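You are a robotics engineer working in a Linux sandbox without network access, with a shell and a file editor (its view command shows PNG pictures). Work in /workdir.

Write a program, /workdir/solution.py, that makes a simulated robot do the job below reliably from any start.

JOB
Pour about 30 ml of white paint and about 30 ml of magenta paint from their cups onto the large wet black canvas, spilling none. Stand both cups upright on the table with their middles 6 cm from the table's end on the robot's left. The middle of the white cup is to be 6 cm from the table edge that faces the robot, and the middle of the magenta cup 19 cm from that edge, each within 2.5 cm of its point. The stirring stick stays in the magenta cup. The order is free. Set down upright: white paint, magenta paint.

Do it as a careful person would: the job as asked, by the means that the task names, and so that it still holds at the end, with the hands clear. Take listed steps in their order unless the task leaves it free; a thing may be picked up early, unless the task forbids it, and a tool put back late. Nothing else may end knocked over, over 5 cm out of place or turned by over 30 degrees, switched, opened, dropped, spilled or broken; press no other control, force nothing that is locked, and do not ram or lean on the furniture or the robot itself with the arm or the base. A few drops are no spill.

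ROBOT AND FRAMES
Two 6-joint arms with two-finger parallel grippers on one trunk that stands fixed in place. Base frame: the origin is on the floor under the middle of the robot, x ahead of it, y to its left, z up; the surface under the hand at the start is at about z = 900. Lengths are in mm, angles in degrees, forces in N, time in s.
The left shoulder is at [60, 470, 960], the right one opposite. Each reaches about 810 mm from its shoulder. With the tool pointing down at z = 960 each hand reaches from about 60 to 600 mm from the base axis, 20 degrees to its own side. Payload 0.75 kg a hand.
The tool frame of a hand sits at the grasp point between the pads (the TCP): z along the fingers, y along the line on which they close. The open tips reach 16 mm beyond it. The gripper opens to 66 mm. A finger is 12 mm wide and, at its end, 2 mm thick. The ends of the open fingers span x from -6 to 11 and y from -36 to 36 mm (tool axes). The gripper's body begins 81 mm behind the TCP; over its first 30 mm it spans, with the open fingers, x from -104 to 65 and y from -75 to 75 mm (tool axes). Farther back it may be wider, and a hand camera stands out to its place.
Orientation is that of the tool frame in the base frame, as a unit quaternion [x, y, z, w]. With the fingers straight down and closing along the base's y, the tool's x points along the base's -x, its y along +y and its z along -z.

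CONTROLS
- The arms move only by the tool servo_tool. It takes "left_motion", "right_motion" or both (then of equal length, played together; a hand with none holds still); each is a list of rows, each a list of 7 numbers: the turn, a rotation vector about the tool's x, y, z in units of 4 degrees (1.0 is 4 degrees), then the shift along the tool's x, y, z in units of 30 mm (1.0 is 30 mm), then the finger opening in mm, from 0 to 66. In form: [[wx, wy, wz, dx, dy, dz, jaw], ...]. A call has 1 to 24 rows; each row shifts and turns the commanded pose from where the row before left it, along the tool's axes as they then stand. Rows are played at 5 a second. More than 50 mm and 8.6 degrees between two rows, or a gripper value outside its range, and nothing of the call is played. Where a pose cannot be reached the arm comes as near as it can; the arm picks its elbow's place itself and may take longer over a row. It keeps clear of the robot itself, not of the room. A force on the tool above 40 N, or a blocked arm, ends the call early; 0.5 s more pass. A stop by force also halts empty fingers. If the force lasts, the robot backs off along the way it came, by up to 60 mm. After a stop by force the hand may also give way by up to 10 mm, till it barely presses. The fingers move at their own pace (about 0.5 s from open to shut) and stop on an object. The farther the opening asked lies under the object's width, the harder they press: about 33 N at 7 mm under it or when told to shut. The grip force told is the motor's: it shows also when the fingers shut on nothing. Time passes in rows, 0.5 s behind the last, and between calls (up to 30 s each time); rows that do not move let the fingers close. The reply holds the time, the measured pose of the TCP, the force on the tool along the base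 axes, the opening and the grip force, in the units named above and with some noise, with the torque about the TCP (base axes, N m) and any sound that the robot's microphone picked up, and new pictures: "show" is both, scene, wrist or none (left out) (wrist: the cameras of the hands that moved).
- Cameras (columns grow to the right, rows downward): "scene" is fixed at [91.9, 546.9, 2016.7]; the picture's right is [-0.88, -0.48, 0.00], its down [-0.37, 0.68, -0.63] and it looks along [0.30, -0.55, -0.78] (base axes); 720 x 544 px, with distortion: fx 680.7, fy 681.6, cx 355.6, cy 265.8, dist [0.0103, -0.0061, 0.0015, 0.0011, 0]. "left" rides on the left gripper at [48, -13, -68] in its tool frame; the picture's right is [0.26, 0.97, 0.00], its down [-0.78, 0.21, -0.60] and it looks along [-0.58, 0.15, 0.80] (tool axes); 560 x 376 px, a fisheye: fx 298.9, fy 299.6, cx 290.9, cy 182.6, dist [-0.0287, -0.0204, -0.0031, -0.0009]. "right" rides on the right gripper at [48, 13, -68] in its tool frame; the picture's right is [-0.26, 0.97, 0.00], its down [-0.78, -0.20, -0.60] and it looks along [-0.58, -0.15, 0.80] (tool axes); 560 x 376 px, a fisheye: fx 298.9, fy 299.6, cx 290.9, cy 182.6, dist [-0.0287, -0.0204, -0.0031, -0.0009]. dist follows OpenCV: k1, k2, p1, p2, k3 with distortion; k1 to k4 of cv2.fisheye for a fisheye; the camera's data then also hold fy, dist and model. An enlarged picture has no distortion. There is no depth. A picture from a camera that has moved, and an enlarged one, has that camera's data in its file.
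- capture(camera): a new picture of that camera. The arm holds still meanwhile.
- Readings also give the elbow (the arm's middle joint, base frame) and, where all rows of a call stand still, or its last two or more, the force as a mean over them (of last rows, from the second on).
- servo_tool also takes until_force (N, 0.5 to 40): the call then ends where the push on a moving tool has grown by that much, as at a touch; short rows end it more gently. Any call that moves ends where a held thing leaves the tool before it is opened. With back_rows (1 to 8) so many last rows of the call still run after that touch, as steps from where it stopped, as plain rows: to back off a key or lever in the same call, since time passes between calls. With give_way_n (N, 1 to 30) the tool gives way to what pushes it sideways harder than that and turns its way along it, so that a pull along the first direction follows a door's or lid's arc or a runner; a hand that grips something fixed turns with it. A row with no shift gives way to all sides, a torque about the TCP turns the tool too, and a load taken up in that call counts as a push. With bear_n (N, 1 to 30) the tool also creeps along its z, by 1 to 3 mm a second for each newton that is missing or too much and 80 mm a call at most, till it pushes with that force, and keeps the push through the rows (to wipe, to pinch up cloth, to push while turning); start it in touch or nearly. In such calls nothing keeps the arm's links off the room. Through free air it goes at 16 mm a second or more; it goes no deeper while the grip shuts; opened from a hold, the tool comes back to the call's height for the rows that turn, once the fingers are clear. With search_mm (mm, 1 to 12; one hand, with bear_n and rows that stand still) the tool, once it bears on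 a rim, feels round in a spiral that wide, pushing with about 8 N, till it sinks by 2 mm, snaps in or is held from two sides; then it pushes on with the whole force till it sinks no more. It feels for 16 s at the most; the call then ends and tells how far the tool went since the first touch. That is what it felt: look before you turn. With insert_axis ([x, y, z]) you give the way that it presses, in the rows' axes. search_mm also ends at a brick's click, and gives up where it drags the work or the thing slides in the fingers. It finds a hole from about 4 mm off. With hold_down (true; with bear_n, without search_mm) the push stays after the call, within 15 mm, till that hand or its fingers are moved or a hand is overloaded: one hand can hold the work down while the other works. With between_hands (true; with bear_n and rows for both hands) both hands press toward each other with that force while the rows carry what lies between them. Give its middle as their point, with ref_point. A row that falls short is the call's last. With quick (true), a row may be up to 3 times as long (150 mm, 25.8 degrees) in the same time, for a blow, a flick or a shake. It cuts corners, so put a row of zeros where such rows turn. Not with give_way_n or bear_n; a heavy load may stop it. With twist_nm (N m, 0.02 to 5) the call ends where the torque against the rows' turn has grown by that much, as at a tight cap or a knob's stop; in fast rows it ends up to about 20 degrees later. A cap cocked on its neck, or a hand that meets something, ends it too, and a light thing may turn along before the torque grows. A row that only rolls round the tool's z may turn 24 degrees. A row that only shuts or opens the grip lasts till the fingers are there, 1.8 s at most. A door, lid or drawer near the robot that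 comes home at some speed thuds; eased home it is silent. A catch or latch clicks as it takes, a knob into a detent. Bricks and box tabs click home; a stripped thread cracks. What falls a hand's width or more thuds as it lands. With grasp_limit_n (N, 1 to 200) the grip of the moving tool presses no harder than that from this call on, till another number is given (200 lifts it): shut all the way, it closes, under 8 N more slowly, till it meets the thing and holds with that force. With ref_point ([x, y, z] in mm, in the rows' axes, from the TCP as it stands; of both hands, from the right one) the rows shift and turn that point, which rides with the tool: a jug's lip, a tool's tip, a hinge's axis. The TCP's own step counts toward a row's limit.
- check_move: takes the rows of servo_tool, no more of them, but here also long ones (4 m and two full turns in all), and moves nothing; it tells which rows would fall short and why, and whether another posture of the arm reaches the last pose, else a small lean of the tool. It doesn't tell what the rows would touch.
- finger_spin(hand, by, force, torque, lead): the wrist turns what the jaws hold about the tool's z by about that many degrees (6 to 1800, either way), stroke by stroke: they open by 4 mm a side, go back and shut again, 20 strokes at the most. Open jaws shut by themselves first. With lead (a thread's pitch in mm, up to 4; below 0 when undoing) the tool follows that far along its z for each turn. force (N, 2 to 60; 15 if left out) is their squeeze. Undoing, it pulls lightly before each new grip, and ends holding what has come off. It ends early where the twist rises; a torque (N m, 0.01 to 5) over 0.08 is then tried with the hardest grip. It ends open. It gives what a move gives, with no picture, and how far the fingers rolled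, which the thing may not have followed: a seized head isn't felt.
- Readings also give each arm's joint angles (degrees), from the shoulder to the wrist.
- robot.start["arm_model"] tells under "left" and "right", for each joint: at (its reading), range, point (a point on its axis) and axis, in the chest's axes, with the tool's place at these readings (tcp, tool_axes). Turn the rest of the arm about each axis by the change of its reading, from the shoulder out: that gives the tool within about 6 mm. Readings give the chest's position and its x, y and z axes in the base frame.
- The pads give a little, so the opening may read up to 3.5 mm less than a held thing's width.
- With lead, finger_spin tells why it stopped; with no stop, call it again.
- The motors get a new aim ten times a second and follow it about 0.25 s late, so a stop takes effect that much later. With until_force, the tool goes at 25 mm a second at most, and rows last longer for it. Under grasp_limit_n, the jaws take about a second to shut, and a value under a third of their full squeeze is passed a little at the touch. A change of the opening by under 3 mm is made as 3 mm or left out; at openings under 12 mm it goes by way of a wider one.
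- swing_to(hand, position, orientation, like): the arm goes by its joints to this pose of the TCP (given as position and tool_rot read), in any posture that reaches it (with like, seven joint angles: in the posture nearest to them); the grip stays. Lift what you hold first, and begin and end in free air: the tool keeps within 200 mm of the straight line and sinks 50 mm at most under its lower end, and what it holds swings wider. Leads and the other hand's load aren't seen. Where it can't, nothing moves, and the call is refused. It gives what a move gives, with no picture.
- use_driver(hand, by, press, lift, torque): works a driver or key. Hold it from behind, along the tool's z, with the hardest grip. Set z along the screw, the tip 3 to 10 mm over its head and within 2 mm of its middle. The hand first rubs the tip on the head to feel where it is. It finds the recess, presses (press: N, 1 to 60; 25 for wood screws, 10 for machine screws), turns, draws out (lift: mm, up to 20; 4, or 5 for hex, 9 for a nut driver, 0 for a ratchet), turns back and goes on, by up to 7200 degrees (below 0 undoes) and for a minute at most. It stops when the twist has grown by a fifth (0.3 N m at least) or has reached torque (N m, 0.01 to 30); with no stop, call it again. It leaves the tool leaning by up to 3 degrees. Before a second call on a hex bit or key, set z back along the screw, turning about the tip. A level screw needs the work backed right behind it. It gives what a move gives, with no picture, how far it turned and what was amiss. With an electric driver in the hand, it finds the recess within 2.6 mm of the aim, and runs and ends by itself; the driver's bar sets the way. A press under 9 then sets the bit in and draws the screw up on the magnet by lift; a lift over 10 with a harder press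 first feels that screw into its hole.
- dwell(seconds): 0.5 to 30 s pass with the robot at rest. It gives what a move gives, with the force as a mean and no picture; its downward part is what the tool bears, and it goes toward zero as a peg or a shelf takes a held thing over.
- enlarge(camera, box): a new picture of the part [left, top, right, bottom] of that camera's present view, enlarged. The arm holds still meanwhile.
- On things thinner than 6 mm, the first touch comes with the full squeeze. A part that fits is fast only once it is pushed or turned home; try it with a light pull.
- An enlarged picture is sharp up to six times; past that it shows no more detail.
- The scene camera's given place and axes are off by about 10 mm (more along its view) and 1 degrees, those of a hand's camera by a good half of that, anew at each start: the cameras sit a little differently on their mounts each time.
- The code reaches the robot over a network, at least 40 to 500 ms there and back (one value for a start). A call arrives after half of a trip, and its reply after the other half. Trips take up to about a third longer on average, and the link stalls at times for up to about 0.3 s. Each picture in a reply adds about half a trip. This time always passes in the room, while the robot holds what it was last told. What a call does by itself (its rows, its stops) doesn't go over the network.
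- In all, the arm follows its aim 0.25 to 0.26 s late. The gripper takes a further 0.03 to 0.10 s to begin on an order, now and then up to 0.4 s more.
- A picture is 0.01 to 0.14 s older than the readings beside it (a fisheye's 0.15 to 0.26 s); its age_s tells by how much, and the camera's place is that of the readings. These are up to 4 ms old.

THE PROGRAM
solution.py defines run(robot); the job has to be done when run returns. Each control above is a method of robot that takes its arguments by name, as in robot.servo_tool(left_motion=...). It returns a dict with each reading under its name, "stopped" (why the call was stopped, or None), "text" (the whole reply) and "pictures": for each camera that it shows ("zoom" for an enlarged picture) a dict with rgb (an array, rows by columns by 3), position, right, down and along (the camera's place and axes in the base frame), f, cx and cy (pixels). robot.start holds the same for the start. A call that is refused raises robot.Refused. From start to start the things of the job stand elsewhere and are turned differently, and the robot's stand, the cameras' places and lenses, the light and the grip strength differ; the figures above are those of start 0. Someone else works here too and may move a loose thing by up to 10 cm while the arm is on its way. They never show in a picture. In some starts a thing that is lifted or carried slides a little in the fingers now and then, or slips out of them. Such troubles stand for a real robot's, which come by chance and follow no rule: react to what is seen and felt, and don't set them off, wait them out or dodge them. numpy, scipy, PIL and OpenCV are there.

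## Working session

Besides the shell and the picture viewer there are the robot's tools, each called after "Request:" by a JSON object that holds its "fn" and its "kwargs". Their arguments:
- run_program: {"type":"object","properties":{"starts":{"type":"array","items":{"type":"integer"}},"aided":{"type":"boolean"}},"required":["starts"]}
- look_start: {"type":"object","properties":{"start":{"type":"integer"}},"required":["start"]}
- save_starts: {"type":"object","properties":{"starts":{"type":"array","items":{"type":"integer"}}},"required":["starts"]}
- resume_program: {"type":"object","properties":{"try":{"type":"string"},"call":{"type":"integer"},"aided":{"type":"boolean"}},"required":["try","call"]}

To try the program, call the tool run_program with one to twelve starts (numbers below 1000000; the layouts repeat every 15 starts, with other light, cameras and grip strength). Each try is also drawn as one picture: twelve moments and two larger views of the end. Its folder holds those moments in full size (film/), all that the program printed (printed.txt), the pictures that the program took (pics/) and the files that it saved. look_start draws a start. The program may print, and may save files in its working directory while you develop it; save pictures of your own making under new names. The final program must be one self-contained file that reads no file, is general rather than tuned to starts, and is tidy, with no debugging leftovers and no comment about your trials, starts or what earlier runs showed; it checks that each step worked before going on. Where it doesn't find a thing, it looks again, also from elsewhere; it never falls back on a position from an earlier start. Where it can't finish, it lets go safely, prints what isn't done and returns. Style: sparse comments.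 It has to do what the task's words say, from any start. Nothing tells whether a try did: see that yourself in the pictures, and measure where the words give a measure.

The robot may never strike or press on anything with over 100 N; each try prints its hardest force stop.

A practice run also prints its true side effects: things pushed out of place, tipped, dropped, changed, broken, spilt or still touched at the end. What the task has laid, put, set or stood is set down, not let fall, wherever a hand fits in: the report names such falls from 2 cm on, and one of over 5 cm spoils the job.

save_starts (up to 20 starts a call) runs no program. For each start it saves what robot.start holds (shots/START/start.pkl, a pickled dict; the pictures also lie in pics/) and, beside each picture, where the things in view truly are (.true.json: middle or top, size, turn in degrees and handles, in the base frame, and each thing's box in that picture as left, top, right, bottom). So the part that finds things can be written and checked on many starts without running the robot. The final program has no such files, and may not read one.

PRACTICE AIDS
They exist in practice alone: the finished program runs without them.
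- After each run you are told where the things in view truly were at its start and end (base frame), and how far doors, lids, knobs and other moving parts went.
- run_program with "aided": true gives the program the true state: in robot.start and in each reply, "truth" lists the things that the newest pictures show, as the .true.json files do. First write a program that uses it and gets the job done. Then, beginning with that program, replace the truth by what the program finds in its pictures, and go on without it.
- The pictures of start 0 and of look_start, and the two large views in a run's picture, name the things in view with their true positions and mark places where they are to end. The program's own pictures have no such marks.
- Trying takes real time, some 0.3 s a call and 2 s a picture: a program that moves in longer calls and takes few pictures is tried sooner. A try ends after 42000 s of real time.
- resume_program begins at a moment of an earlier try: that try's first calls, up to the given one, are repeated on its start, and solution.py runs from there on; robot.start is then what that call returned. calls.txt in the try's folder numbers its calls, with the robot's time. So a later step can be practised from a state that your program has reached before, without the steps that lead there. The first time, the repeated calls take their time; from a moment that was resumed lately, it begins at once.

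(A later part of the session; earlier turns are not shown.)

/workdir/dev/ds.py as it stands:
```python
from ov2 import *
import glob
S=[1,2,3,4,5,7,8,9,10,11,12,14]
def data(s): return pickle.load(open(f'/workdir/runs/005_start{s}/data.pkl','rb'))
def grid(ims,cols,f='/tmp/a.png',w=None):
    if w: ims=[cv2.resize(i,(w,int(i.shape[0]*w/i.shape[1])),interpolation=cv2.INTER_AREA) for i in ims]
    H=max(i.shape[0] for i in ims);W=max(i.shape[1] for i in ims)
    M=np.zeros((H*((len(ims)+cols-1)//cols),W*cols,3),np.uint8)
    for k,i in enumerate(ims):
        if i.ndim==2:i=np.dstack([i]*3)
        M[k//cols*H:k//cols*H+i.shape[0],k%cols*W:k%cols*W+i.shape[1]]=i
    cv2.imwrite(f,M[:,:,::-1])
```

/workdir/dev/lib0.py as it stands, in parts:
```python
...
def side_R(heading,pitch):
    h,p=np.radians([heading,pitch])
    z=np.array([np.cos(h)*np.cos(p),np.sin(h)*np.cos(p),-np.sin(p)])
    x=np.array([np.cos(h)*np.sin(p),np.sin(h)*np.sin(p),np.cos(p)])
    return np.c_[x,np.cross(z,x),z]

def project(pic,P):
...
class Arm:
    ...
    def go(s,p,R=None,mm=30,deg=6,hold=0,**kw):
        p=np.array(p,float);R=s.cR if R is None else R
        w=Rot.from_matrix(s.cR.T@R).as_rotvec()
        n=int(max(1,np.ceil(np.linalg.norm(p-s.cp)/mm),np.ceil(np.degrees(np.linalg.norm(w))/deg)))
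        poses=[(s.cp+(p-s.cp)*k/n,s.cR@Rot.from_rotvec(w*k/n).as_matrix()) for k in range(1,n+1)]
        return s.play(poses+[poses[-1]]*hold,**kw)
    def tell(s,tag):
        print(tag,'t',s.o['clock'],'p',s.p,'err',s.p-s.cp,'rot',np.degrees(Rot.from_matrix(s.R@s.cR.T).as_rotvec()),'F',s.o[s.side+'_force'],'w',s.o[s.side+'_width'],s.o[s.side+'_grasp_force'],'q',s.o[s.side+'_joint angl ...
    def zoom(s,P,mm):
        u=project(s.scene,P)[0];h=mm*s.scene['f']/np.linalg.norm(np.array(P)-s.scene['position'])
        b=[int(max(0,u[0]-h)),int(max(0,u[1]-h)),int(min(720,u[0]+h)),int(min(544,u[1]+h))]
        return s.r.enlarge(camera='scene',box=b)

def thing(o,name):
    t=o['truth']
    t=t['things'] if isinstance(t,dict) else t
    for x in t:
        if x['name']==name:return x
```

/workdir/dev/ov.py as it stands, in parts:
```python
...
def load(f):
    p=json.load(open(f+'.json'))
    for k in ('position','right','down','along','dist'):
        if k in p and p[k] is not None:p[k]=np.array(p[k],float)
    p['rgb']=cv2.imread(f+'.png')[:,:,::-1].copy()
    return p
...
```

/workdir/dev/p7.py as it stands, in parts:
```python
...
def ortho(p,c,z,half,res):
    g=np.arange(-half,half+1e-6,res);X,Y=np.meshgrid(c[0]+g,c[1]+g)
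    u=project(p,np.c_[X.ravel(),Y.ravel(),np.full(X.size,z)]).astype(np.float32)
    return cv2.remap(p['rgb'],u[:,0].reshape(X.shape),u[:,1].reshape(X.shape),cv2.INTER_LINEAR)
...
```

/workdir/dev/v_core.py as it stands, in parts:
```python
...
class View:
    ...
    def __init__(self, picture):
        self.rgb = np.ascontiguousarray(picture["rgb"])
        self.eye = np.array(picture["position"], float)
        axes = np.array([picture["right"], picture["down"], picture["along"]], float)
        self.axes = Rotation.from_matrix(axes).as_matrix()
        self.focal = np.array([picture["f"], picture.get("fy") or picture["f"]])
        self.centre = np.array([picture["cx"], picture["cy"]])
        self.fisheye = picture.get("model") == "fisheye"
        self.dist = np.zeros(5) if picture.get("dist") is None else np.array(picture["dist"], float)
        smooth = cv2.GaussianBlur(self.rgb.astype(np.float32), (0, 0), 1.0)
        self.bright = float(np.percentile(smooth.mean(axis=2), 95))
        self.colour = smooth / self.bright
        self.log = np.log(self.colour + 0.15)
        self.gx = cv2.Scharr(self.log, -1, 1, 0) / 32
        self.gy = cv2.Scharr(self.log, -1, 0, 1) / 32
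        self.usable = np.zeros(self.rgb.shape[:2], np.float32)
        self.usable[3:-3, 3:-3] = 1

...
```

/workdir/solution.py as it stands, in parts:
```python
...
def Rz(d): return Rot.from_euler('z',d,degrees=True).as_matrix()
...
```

View /tmp/a.png

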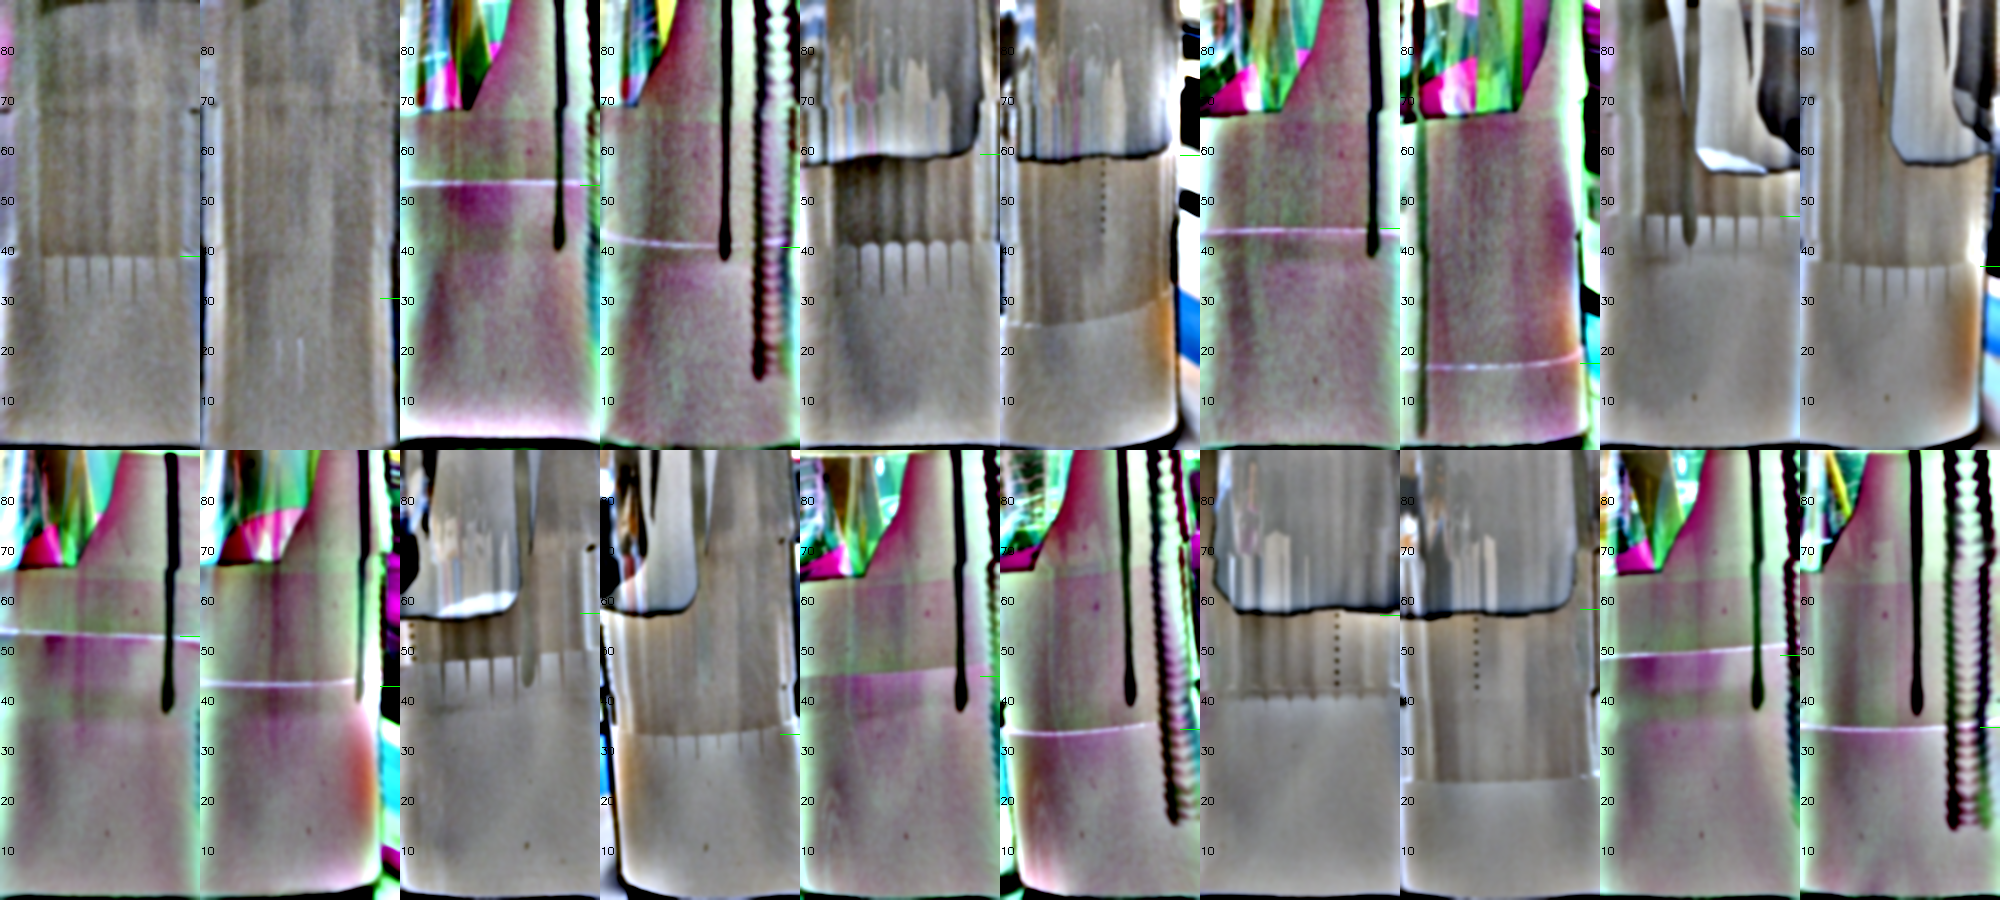

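```bash
cd /workdir/dev; cat > cal4.py <<'E'
from ds import *
def cap(th,rb,rt,h,z0=1.5):
    z=np.linspace(z0,h,200);r=rb+(rt-rb)*z/h
    x=rt-(h-z)/np.tan(np.radians(th))*-1*-1
    x=np.clip((rt-(h-z)/np.tan(np.radians(th)))/r,-1,1)
    return np.trapz(r*r*(np.arccos(x)-x*np.sqrt(1-x*x)),z)/1000
def vol(l,rb,rt,h,z0=1.5):
    z=np.linspace(z0,l,100);return np.trapz(np.pi*(rb+(rt-rb)*z/h)**2,z)/1000
if not hasattr(np,'trapz'):np.trapz=np.trapezoid
from scipy.optimize import brentq
SH={'w':(21.7,31.4,96),'m':(23,34.5,94)}
LV={(1,'w'):(39,23.5),(1,'m'):(53.3,41.3),(2,'w'):(41.7,26.5),(2,'m'):(44.2,16.7),(7,'w'):(47,37.2),(7,'m'):(52.8,43.2),(9,'w'):(48.8,33.2),(9,'m'):(45.5,34),(10,'w'):(41,24),(10,'m'):(49.7,34.6)}
if __name__=='__main__':
  for (s,k),(a,b) in LV.items():
    D=pickle.load(open(f'/workdir/runs/009_start{s}/data.pkl','rb'));lip=D[k+'lip']
    va,vb=vol(a,*SH[k]),vol(b,*SH[k]);ta,tb=[brentq(lambda t:cap(t,*SH[k])-v,20,88) for v in(va,vb)]
    A=[]
    for pic in (D[k+'pud'][1],D['end']):
        im=ortho(pic,lip,952,110,.5).astype(float)
        m=(im.min(2)>.55*np.percentile(im.min(2),95)) if k=='w' else (im[...,0]-im[...,1]>60)&(im[...,2]>im[...,1])
        m=cv2.morphologyEx(m.astype(np.uint8),cv2.MORPH_CLOSE,np.ones((5,5)));m=cv2.morphologyEx(m,cv2.MORPH_OPEN,np.ones((15,15)))
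        n,l,st,ce=cv2.connectedComponentsWithStats(m);i=min(range(1,n),key=lambda i:np.hypot(*(ce[i]-220))) if n>1 else 0
        A.append(int(st[i,4]/4))
    L=D[k+'pour'];seq=[]
    for l in L:
        th=np.degrees(np.arccos((l['R']@l['R0'].T)[2,2]))
        im=ortho(l['pic'],lip,952,120,1.).astype(float);im0=ortho(L[0]['pic'],lip,952,120,1.).astype(float)
        m=(im.min(2)>130)&(im0.min(2)<130) if k=='w' else (im[...,0]-im[...,1]>70)&(im0[...,0]-im0[...,1]<70)
        m=cv2.morphologyEx(m.astype(np.uint8),cv2.MORPH_OPEN,np.ones((7,7)));n,_,st,ce=cv2.connectedComponentsWithStats(m)
        ar=max([0]+[st[i,4] for i in range(1,n) if np.hypot(*(ce[i]-120))<80])
        seq.append(f"{th:.1f}/{l['cup']['tilt'] if l['cup'] else '-'}:{ar}")
    print(s,k,f'V {va:.0f}->{vb:.0f} = {va-vb:.1f} ml; static tilt {ta:.1f}->{tb:.1f}; scene area',A,f'thick {(va-vb)*1000/A[0]:.2f}');print('     ',' '.join(seq[3:]))
E
python3 cal4.py
```

```text
1 w V 67->36 = 30.1 ml; static tilt 63.3->70.5; scene area [5282, 6813] thick 5.70
      53.8/54:0 56.4/57:0 58.7/59:0 61.2/62:0 63.8/64:0 66.4/67:515 68.3/69:3177 70.1/71:4724 72.1/73:6577 72.1/73:6590 40.0/40:6601 2.1/2:8899
1 m V 114->82 = 31.2 ml; static tilt 51.6->59.1; scene area [8555, 9014] thick 3.65
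      52.8/54:0 55.3/56:359 57.2/58:2143 59.4/60:4237 61.3/62:6526 61.4/62:8266 39.9/41:8934 1.4/3:11682
2 w V 72->42 = 30.2 ml; static tilt 62.0->69.1; scene area [7428, 7432] thick 4.07
      53.8/53:0 56.2/56:0 58.8/58:0 61.1/60:0 62.2/62:0 65.0/64:0 67.0/67:820 69.3/69:3637 71.6/71:5776 71.6/71:7957 38.4/38:8033 1.7/3:10247
2 m V 90->28 = 61.8 ml; static tilt 57.5->71.7; scene area [17284, 17031] thick 3.57
      51.3/52:0 53.8/54:0 56.2/57:0 58.6/59:0 61.2/62:660 63.5/64:3053 66.1/67:4998 68.3/69:8672 70.9/71:11444 73.7/74:14080 76.4/77:16461 75.9/77:18731 38.9/39:19300 1.3/1:19898
7 w V 84->63 = 20.7 ml; static tilt 59.3->64.1; scene area [8040, 8136] thick 2.58
      53.8/54:0 56.4/56:0 58.7/59:0 61.4/61:77 63.3/63:2216 65.7/65:2632 67.2/67:7778 67.2/67:7692 39.7/40:7743 1.6/1:7615
7 m V 112->87 = 25.1 ml; static tilt 52.0->58.0; scene area [9799, 9706] thick 2.57
      53.1/53:0 55.8/56:416 57.5/57:2503 59.7/60:4784 61.8/62:7531 61.7/62:9827 39.7/40:10370 1.2/1:11000
9 w V 88->55 = 32.7 ml; static tilt 58.2->66.0; scene area [8170, 8168] thick 4.01
      53.6/54:0 56.2/57:0 58.7/59:0 61.3/62:0 63.7/64:1734 65.5/66:4338 67.8/68:6216 67.7/68:7155 39.6/41:7129 2.2/2:7160
9 m V 93->65 = 28.1 ml; static tilt 56.7->62.8; scene area [9825, 9819] thick 2.86
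      53.2/53:0 55.8/56:0 58.2/58:0 60.5/61:326 62.4/62:2107 64.5/64:4002 66.4/66:5805 66.6/67:7128 39.3/40:8059 1.3/1:8430
10 w V 71->37 = 33.3 ml; static tilt 62.3->70.3; scene area [9242, 9243] thick 3.61
      54.0/55:1156 56.4/57:1742 58.5/59:1810 60.2/61:2017 62.4/63:2177 64.4/65:2614 66.5/67:2732 68.2/69:3712 70.3/71:5514 72.5/73:7481 72.4/73:7751 40.0/41:7651 1.7/2:9440
10 m V 104->66 = 37.6 ml; static tilt 54.1->62.5; scene area [11463, 11208] thick 3.28
      52.8/57:1462 55.4/60:1851 57.4/62:3373 59.5/64:5469 61.6/66:7372 61.5/66:10946 39.6/44:9293 1.1/5:9605/workdir/dev/cal4.py:8: DeprecationWarning: `trapz` is deprecated. Use `trapezoid` instead, or one of the numerical integration functions in `scipy.integrate`.
  z=np.linspace(z0,l,100);return np.trapz(np.pi*(rb+(rt-rb)*z/h)**2,z)/1000
/workdir/dev/cal4.py:6: DeprecationWarning: `trapz` is deprecated. Use `trapezoid` instead, or one of the numerical integration functions in `scipy.integrate`.
  return np.trapz(r*r*(np.arccos(x)-x*np.sqrt(1-x*x)),z)/1000
```

```bash
cd /workdir/dev; cat > p8.py <<'E'
MODE='slow'
def run(robot):
    a=Arm(robot);b=Arm(robot,'right');D={}
    lip=np.array([540.,-20]);rr,hh=36,94
    R0=side_R(-68,15);hd=Rz(-68)[:,0]
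    d=np.cross(hd,[0,0,1]);ax=np.cross([0,0,1],d)
    lip_off=d*rr+[0,0,hh-47]-hd*4
    def pose(th):
        T=Rot.from_rotvec(ax*np.radians(th)).as_matrix()
        p=np.array([*lip,0])-T@lip_off;p[2]=1080
        return p,T@R0
    if robot.start['clock']<1:
        a.go([420,400,1160],side_R(-80,80))
        b.go([400,-400,1160],side_R(80,80));b.go([lip[0]-10,lip[1]-150,1130],side_R(85,22),hold=2);b.go([lip[0]-10,lip[1]-150,1095],hold=2);b.tell('right')
        w=np.array(thing(robot.start,'magenta paint cup')['centre'])
        a.go([w[0]-50,w[1]+150,1040],R0)
        g=np.array([w[0],w[1],947.])+hd*4
        a.go(g-hd*100,R0,hold=1)
        a.go(g,mm=12,hold=2);a.tell('at')
        a.go(a.cp,jaw=0,grasp_limit_n=4,hold=8,show='wrist');a.tell('shut')
        a.go(a.cp+[0,0,190],mm=15,hold=2,show='wrist');a.tell('up');print(thing(a.o,'magenta paint cup'))
        a.go(pose(0)[0]+[0,0,40],mm=20);a.go(*pose(0));a.go(*pose(25),deg=4);a.go(*pose(45),deg=3,hold=3);a.tell('over')
    else:
        a.cp,a.cR=pose(45);a.jaw=0
    L=[]
    def snap(th):
        o=robot.capture(camera='right');pic=o['pictures']['right']
        u=project(pic,[lip[0]+25,lip[1]+5,1030])[0];h=95
        z=robot.enlarge(camera='right',box=[int(u[0]-h),int(max(0,u[1]-h)),int(u[0]+h),int(max(0,u[1]-h)+2*h)])['pictures']['zoom']
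        L.append(dict(pic=pic,zoom=z,t=a.o['clock'],R=a.R,R0=R0,cup=thing(o,'magenta paint cup'),p=a.p,th=th))
    snap(45)
    for th in list(range(52,65))+[64]*3:
        a.go(*pose(th),deg=2,hold=8);snap(th)
    a.tell('end');print(L[-1]['cup'])
    for th in (55,40,40,0,0,0):
        a.go(*pose(th),deg=6,hold=5);snap(th)
    a.go(a.cp+[0,0,60]);a.go([480,180,1135]+hd*4,mm=20)
    a.go([480,180,945]+hd*4,mm=10,hold=2);a.tell('down')
    a.go(a.cp,jaw=66,hold=3)
    a.go(a.cp-hd*70,mm=15)
    c=np.array([480,180,900.])
    a.go(c-hd*140+[0,0,60],side_R(-68,0),hold=3,show='wrist');pic=a.o['pictures']['left']
    u=project(pic,c+[0,0,48])[0];h=115
    D['m1']=robot.enlarge(camera='left',box=[int(u[0]-h),int(max(0,u[1]-h)),int(u[0]+h),int(u[1]+h)])['pictures']['zoom']
    D['end']=a.zoom([500,100,950],170)['pictures']['zoom'];D['L']=L
    pickle.dump(D,open('data.pkl','wb'))
E
cat lib0.py p8.py > ../solution.py
```

```text
(no output)
```

Request:
{"fn": "run_program", "kwargs": {"starts": [0], "aided": true}}

```text
start 0: the program crashed; ended at 0 s after 0 calls; force stops 0; side effects: none; picture: runs/010_start0/film.png
truly, at the start (base frame, mm): white paint cup middle [415.0, 203.0, 948.0], turned -62.0 degrees; large wet canvas middle [635.0, -211.0, 925.0], turned -91.0 degrees; island top middle [879.0, -491.0, 881.0], turned 90.0 degrees; magenta paint cup middle [559.0, 166.0, 947.0], turned 90.0 degrees; white-dipped stirring stick middle [339.0, -539.0, 901.0], turned -75.0 degrees; silicone spatula middle [440.0, -654.0, 907.0], turned -8.0 degrees; magenta-dipped stirring stick middle [564.0, 183.0, 971.0], turned 75.0 degrees; navy-dipped stirring stick middle [670.0, -632.0, 971.0], turned -157.0 degrees
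truly, at the end (base frame, mm): white paint cup middle [415.0, 203.0, 948.0], turned -62.0 degrees; large wet canvas middle [635.0, -211.0, 925.0], turned -91.0 degrees; island top middle [879.0, -491.0, 881.0], turned 90.0 degrees; magenta paint cup middle [559.0, 166.0, 947.0], turned 90.0 degrees; white-dipped stirring stick middle [339.0, -539.0, 901.0], turned -75.0 degrees; silicone spatula middle [440.0, -654.0, 907.0], turned -8.0 degrees; magenta-dipped stirring stick middle [564.0, 183.0, 971.0], turned 75.0 degrees; navy-dipped stirring stick middle [670.0, -632.0, 971.0], turned -157.0 degrees
Traceback (most recent call last):
  File "solution.py", line 66, in run
    R0=side_R(-68,15);hd=Rz(-68)[:,0]
                         ^^
NameError: name 'Rz' is not defined. Did you mean: 'R0'?
```

```bash
cd /workdir/dev; cat >> lib0.py <<'E'
def Rz(d): return Rot.from_euler('z',d,degrees=True).as_matrix()
E
cat lib0.py p8.py > ../solution.py
```

```text
(no output)
```

Request:
{"fn": "run_program", "kwargs": {"starts": [0], "aided": true}}

```text
start 0: the program ran to its end; ended at 101 s after 89 calls; force stops 1, the hardest at 42 N; side effects: cup white is still touched; picture: runs/011_start0/film.png
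truly, at the start (base frame, mm): white paint cup middle [415.0, 203.0, 948.0], turned -62.0 degrees; large wet canvas middle [635.0, -211.0, 925.0], turned -91.0 degrees; island top middle [879.0, -491.0, 881.0], turned 90.0 degrees; magenta paint cup middle [559.0, 166.0, 947.0], turned 90.0 degrees; white-dipped stirring stick middle [339.0, -539.0, 901.0], turned -75.0 degrees; silicone spatula middle [440.0, -654.0, 907.0], turned -8.0 degrees; magenta-dipped stirring stick middle [564.0, 183.0, 971.0], turned 75.0 degrees; navy-dipped stirring stick middle [670.0, -632.0, 971.0], turned -157.0 degrees
truly, at the end (base frame, mm): white paint cup middle [407.0, 228.0, 951.0], turned -59.0 degrees; large wet canvas middle [635.0, -211.0, 925.0], turned -91.0 degrees; island top middle [879.0, -491.0, 881.0], turned 90.0 degrees; magenta paint cup middle [495.0, 178.0, 947.0], turned 102.0 degrees; magenta-dipped stirring stick middle [502.0, 162.0, 970.0], turned -53.0 degrees; copper-dipped stirring stick middle [625.0, 133.0, 901.0], turned -174.0 degrees; gold paint cup middle [731.0, 166.0, 948.0], turned 90.0 degrees; gold-dipped stirring stick middle [743.0, 153.0, 971.0], turned -48.0 degrees; torch gas knob middle [855.0, 145.0, 1039.0], turned to 0.0 degrees (shut 0.0, open 90.0); butane torch middle [883.0, 190.0, 977.0], turned 58.0 degrees; torch igniter button middle [884.0, 192.0, 1008.0], slid to -0.0 (shut 0.0, open 6.0)
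truly, parts that move: torch gas knob turns from 0 (shut) to 90 (open) degrees: 0 at the start, 0 to 0 on the way, 0 at the end; torch igniter button slides from 0 (shut) to 6 (open) mm: -0 at the start, -0 to -0 on the way, -0 at the end
right t 12.2 p [ 529.2 -172.  1097. ] err [-0.8 -2.   2. ] rot [-0.6 -0.3  0.2] F [2.5, -0.8, 6.3] w 66.0 0.0 q [14.1, 22.5, 0.0, 75.2, 68.7, 69.4, 89.6]
at t 19.3 p [559.3 164.5 946.6] err [-1.2  2.2 -0.4] rot [ 0.5  0.1 -0.1] F [-13.1, 6.3, 3.3] w 66.0 0.0 q [16.5, 31.8, 0.0, 96.0, 101.7, 50.4, 53.3]
shut t 22.3 p [560.  164.4 946.1] err [-0.5  2.1 -0.9] rot [ 0.5  0.1 -0. ] F [-7.3, 2.9, 3.4] w 55.8 3.8 q [16.6, 32.0, 0.0, 95.8, 101.8, 50.4, 53.3]
up t 25.8 p [ 567.7  162.3 1110.1] err [  7.2   0.  -26.9] rot [1.3 2.4 0. ] F [2.2, -1.5, -8.2] w 55.8 4.2 q [16.6, 20.5, 0.0, 79.4, 76.0, 50.8, 92.8]
{'name': 'magenta paint cup', 'centre': [566.0, 164.0, 1111.0], 'size': [72.0, 72.0, 94.0], 'yaw': 91.0, 'tilt': 1, 'foot_top_z': [1063.0, 1160.0]}
over t 33.8 p [ 598.7   -1.8 1060.9] err [  2.8  -0.1 -19.1] rot [ 1.2  1.6 -0.2] F [8.1, -4.9, -2.1] w 55.8 3.8 q [35.3, 39.3, 0.0, 60.4, 81.0, 22.0, 49.3]
end t 74.5 p [ 597.6   -2.6 1057.1] err [  2.3  -0.6 -22.9] rot [1.4 1.5 0.1] F [7.8, -5.0, -2.5] w 55.8 3.4 q [36.4, 38.6, 0.0, 64.9, 104.2, 18.3, 8.0]
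{'name': 'magenta paint cup', 'centre': [594.0, -2.0, 1059.0], 'size': [72.0, 72.0, 94.0], 'yaw': 100.0, 'tilt': 64, 'foot_top_z': [997.0, 1122.0]}
down t 96.4 p [492.5 174.2 997. ] err [11.  -2.1 52. ] rot [-5.4 -1.7  2.1] F [5.5, -5.2, 35.3] w 55.5 2.6 q [18.2, 17.4, 0.0, 114.3, 113.7, 53.0, 44.3]
STOP stopped in row 3 (left hand): the force on the tool passed its limit at 42 N (the readings are from after the stop); the commanded pose is now the measured one
```

```bash
cd /workdir/dev; cat > an9.py <<'E'
from ds import *
D=pickle.load(open(f'/workdir/runs/011_start0/data.pkl','rb'))
ims=[]
for l in D['L']:
    th=np.degrees(np.arccos((l['R']@l['R0'].T)[2,2]));im=l['zoom']['rgb'].copy()
    cv2.putText(im,f"{l['th']} {th:.1f} t{l['t']:.1f}",(5,40),0,1.2,(0,255,0),2);ims.append(im)
print(ims[0].shape,len(ims))
grid(ims[3:],5,w=390)
E
python3 an9.py
```

```text
(560, 560, 3) 23
```

View /tmp/a.png

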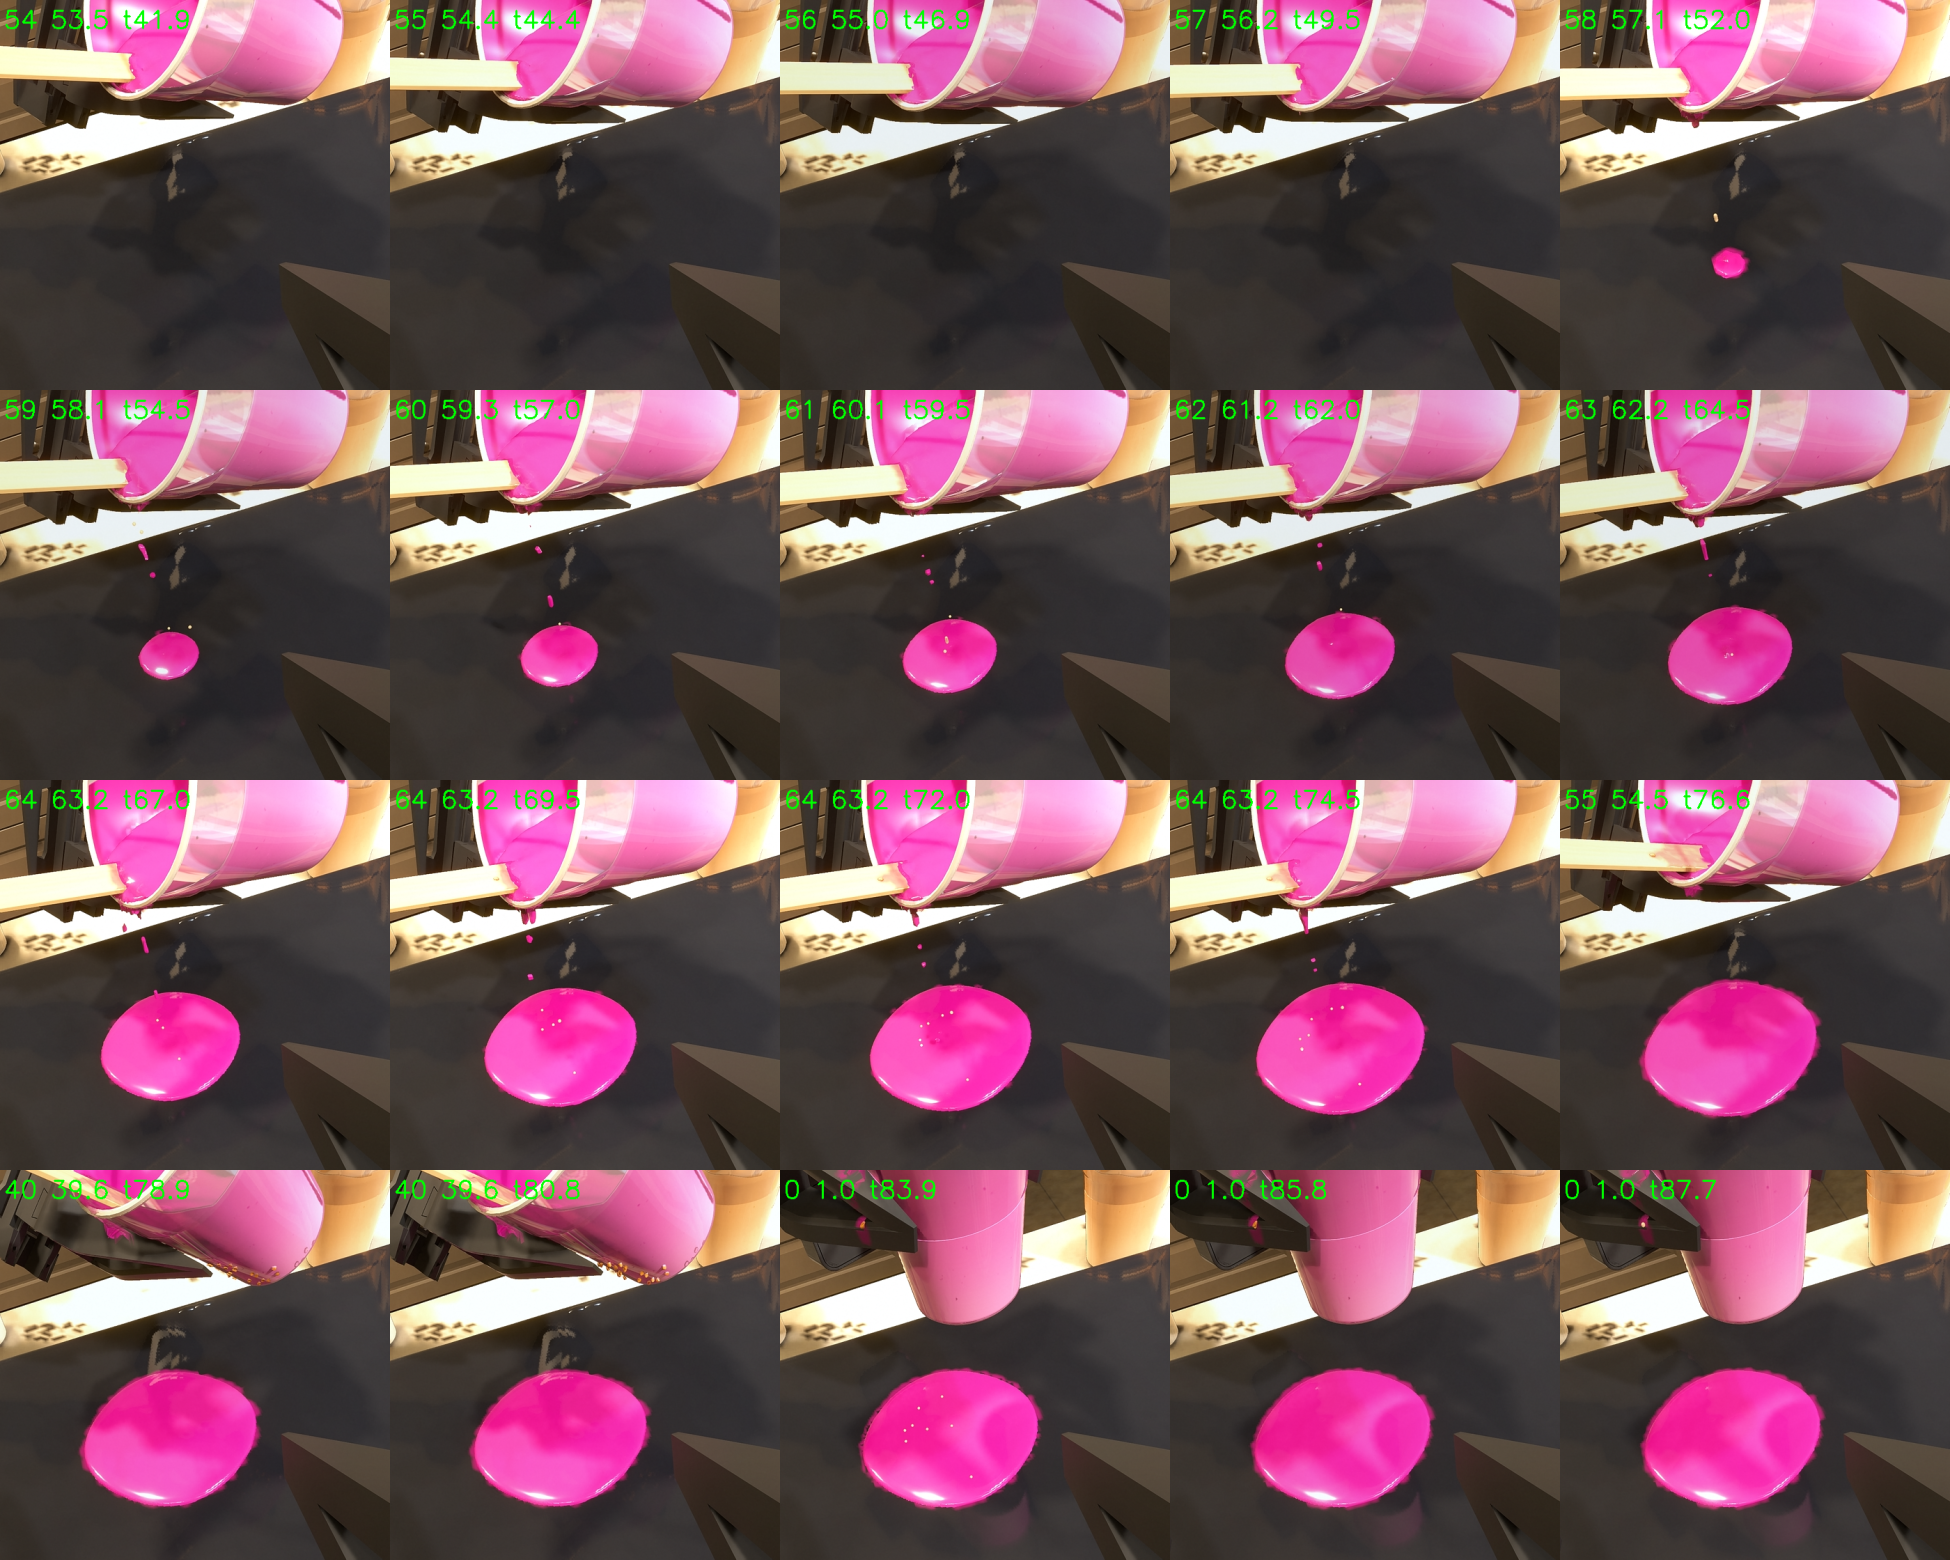

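```bash
cd /workdir/dev; cat > an9.py <<'E'
from ds import *
ims=[]
for s in (1,4,5,8,11):
    D=data(s)
    ims+=[D[k]['pic']['rgb'] for k in('s1','s2','w1','r1')]
print({k:(D[k]['p'],) for k in D if isinstance(D[k],dict) and 'p' in D[k]})
grid(ims,4,w=490)
E
python3 an9.py; cat p4.py | head -50
```

```text
{'s1': (array([ 469.8,  301.6, 1200.3]),), 's2': (array([ 471.8,  339.8, 1124.6]),), 's3': (array([ 471.5,  378.3, 1051.4]),), 'w1': (array([465.6, 306.2, 987.8]),), 'w2': (array([465.3, 247.5, 953.4]),), 'w3': (array([463.3, 218.7, 937.7]),), 'm1': (array([558. , 314.9, 985.1]),), 'm2': (array([560.5, 257.9, 952.6]),), 'm3': (array([557.8, 230.7, 935.9]),), 'r1': (array([ 415.5, -283.5, 1211.3]),), 'r2': (array([ 442.7, -253. , 1162.1]),)}
def Rz(d): return Rot.from_euler('z',d,degrees=True).as_matrix()
def run(robot):
    a=Arm(robot);b=Arm(robot,'right');D={'truth':robot.start['truth'],'scene':robot.start['pictures']['scene']}
    def snap(arm,tag):
        o=arm.o;D[tag]=dict(pic=o['pictures'][arm.side],p=arm.p,R=arm.R,q=o[arm.side+'_joint angles'],truth=o['truth'],w=o[arm.side+'_width'])
    w=np.array(thing(robot.start,'white paint cup')['centre']);m=np.array(thing(robot.start,'magenta paint cup')['centre'])
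    D['zoom']=a.zoom((w+m)/2-[60,0,0],230)['pictures']['zoom']
    a.go([420,420,1170],side_R(-90,80),mm=40,deg=8)
    a.go([470,300,1200],side_R(-90,42),hold=3,show='wrist',mm=40,deg=8);snap(a,'s1')
    a.go([470,340,1130],side_R(-90,22),hold=3,show='wrist');snap(a,'s2')
    a.go([470,380,1050],side_R(-90,8),hold=3,show='wrist');snap(a,'s3')
    for n,c in (('w',w),('m',m)):
        a.go([c[0],c[1]+150,985],side_R(-90,10),hold=3,show='wrist');snap(a,n+'1')
        a.go([c[0],c[1]+90,950],side_R(-90,5),hold=3,show='wrist');snap(a,n+'2')
        a.go([c[0],c[1]+62,946],side_R(-90,10),hold=3,show='wrist');snap(a,n+'3')
        a.go([c[0],c[1]+130,960])
    R0=b.cR.copy()
    b.go([430,-260,1220],Rz(70)@R0@Rot.from_euler('y',-5,degrees=True).as_matrix(),hold=3,show='wrist',mm=40,deg=8);snap(b,'r1')
    b.go([450,-230,1180],Rz(70)@R0@Rot.from_euler('y',-20,degrees=True).as_matrix(),hold=3,show='wrist',jaw=0);snap(b,'r2')
    pickle.dump(D,open('data.pkl','wb'))
```

View /tmp/a.png

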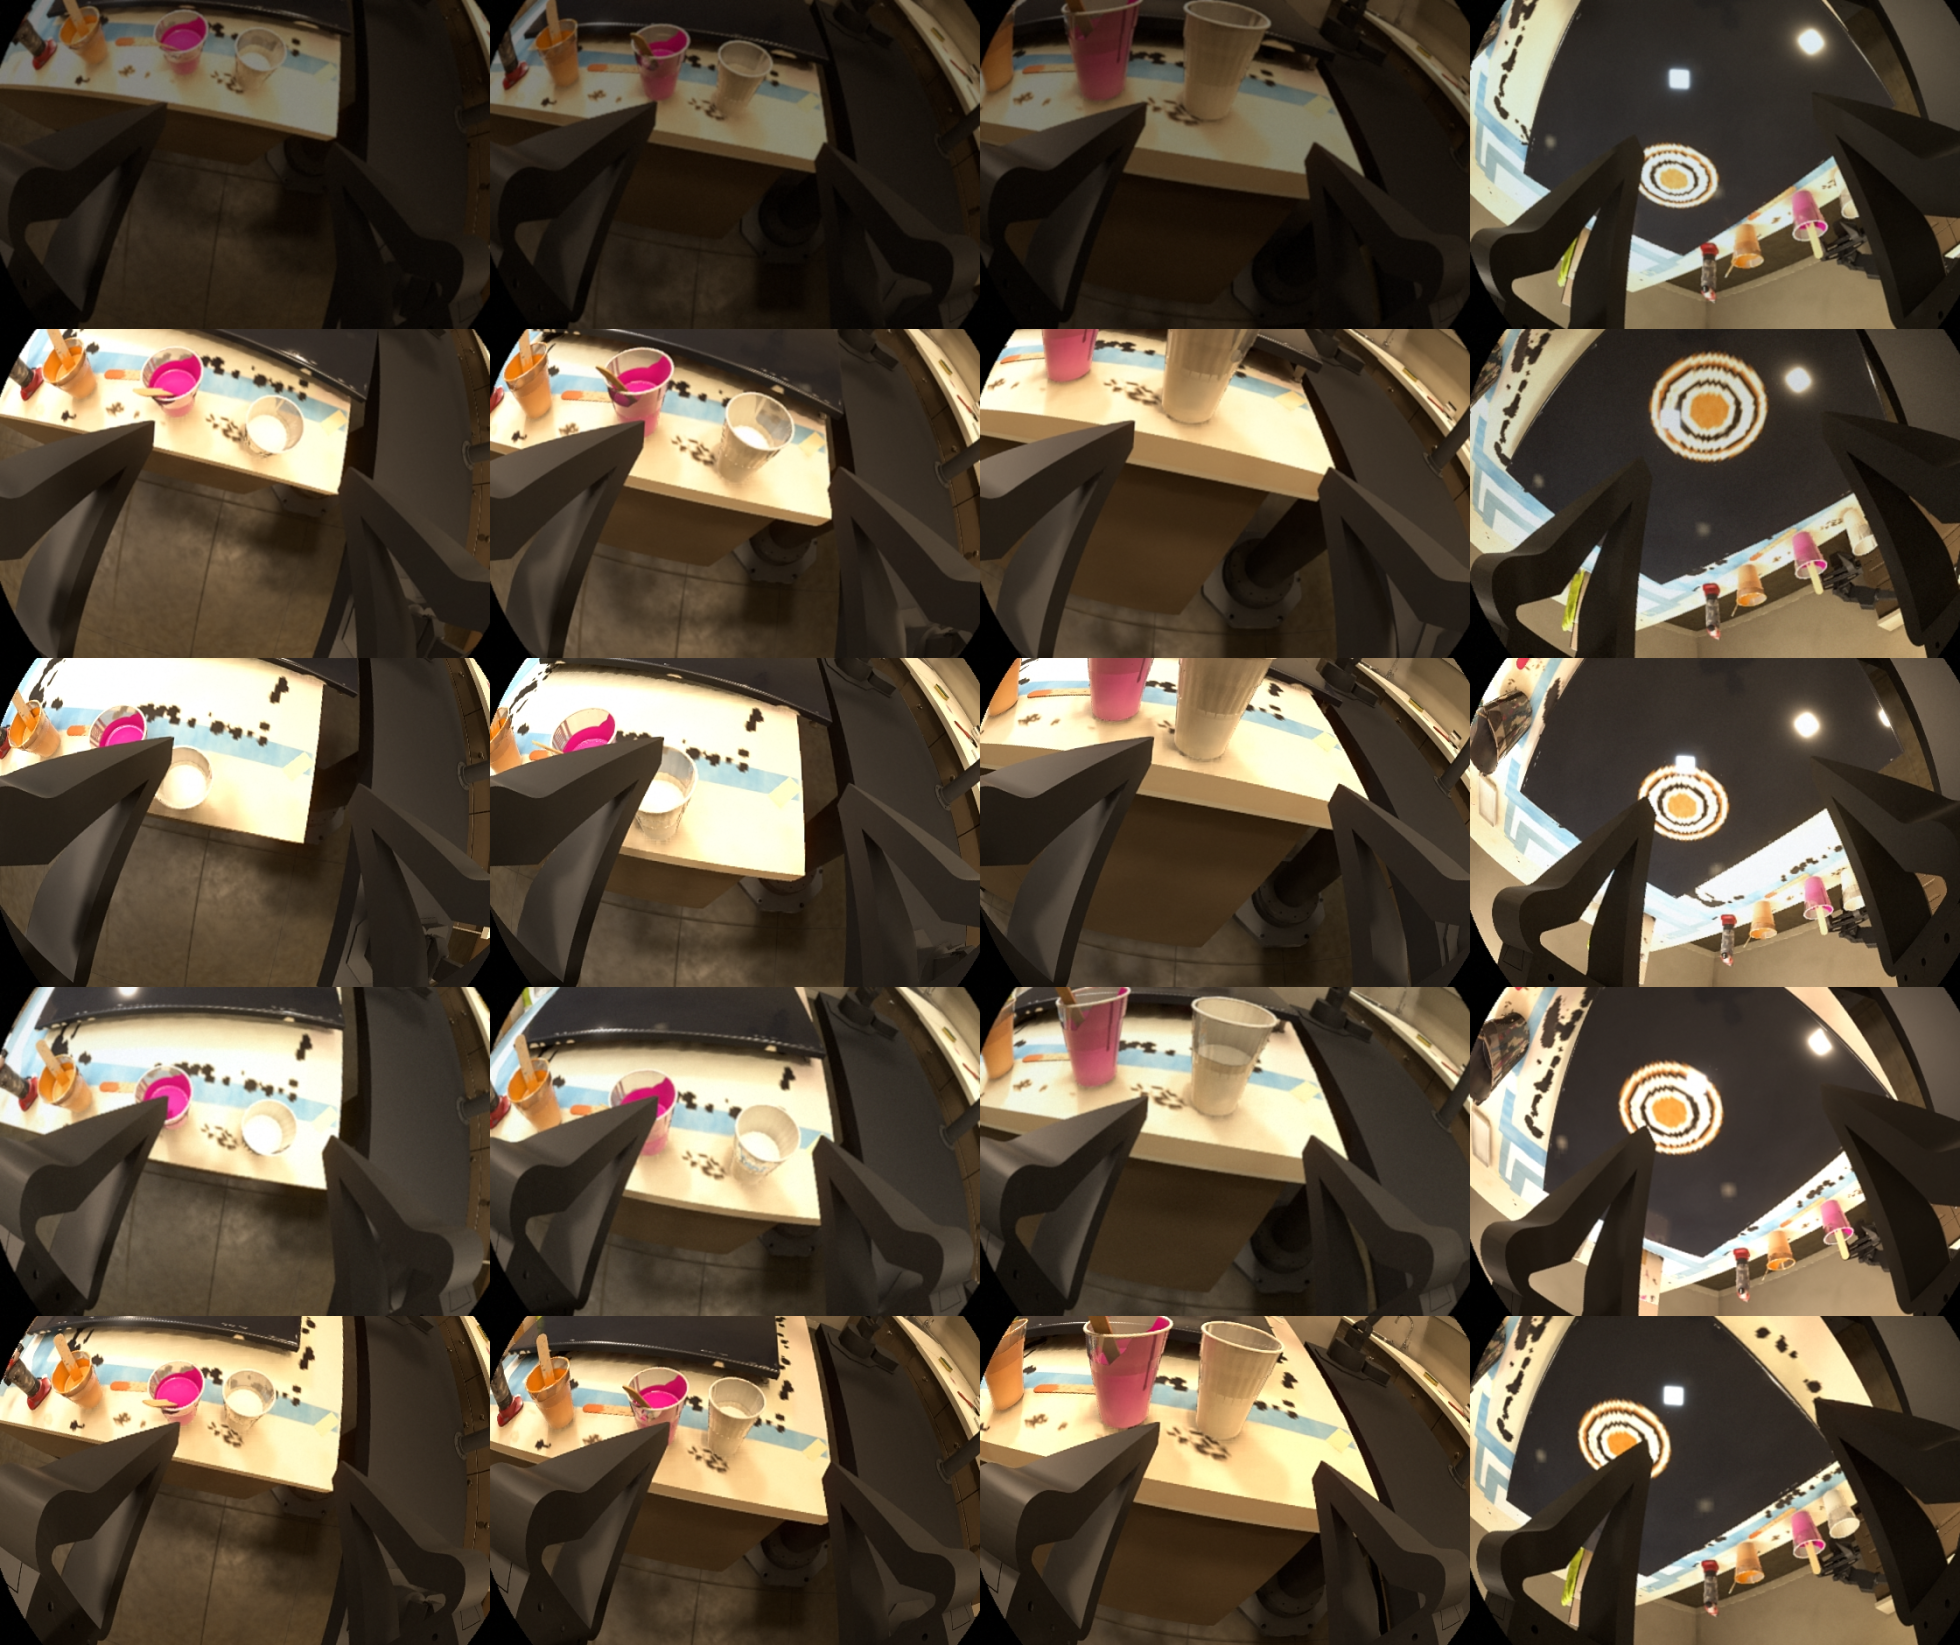

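```bash
cd /workdir/dev; cat > fin0.py <<'E'
from ds import *
D=data(11)
ims=np.array([D[k]['pic']['rgb'] for k in('s1','s2','s3','w1','w2','w3','m1','m2','m3')]).astype(float)
g=np.log(ims.mean(0)+5);g=((g-g.min())/(g.max()-g.min())*255).astype(np.uint8)
S_=3
im=cv2.resize(g,None,fx=S_,fy=S_,interpolation=cv2.INTER_CUBIC)
p=D['s1'];pic=p['pic']
for y in(-1,1):
    for P in([-6,33*y,16],[11,33*y,16],[0,33*y,0],[-27,33*y,-50],[29,33*y,-50]):
        u=project(pic,p['p']+p['R']@P)[0];cv2.circle(im,tuple(((u+.5)*S_).astype(int)),4,(255,0,0),-1)
for x in range(0,560,20):cv2.putText(im,str(x),(x*S_,12),0,.4,(0,255,0));cv2.line(im,(x*S_,0),(x*S_,20),(0,255,0))
for y in range(20,376,20):cv2.putText(im,str(y),(0,y*S_),0,.4,(0,255,0));cv2.line(im,(0,y*S_),(20,y*S_),(0,255,0))
cv2.imwrite('/tmp/a.png',im[:,:,::-1])
print(p['R'].T@(pic['position']-p['p']))
E
python3 fin0.py
```

```text
[ 47.3 -13.6 -68.7]
```

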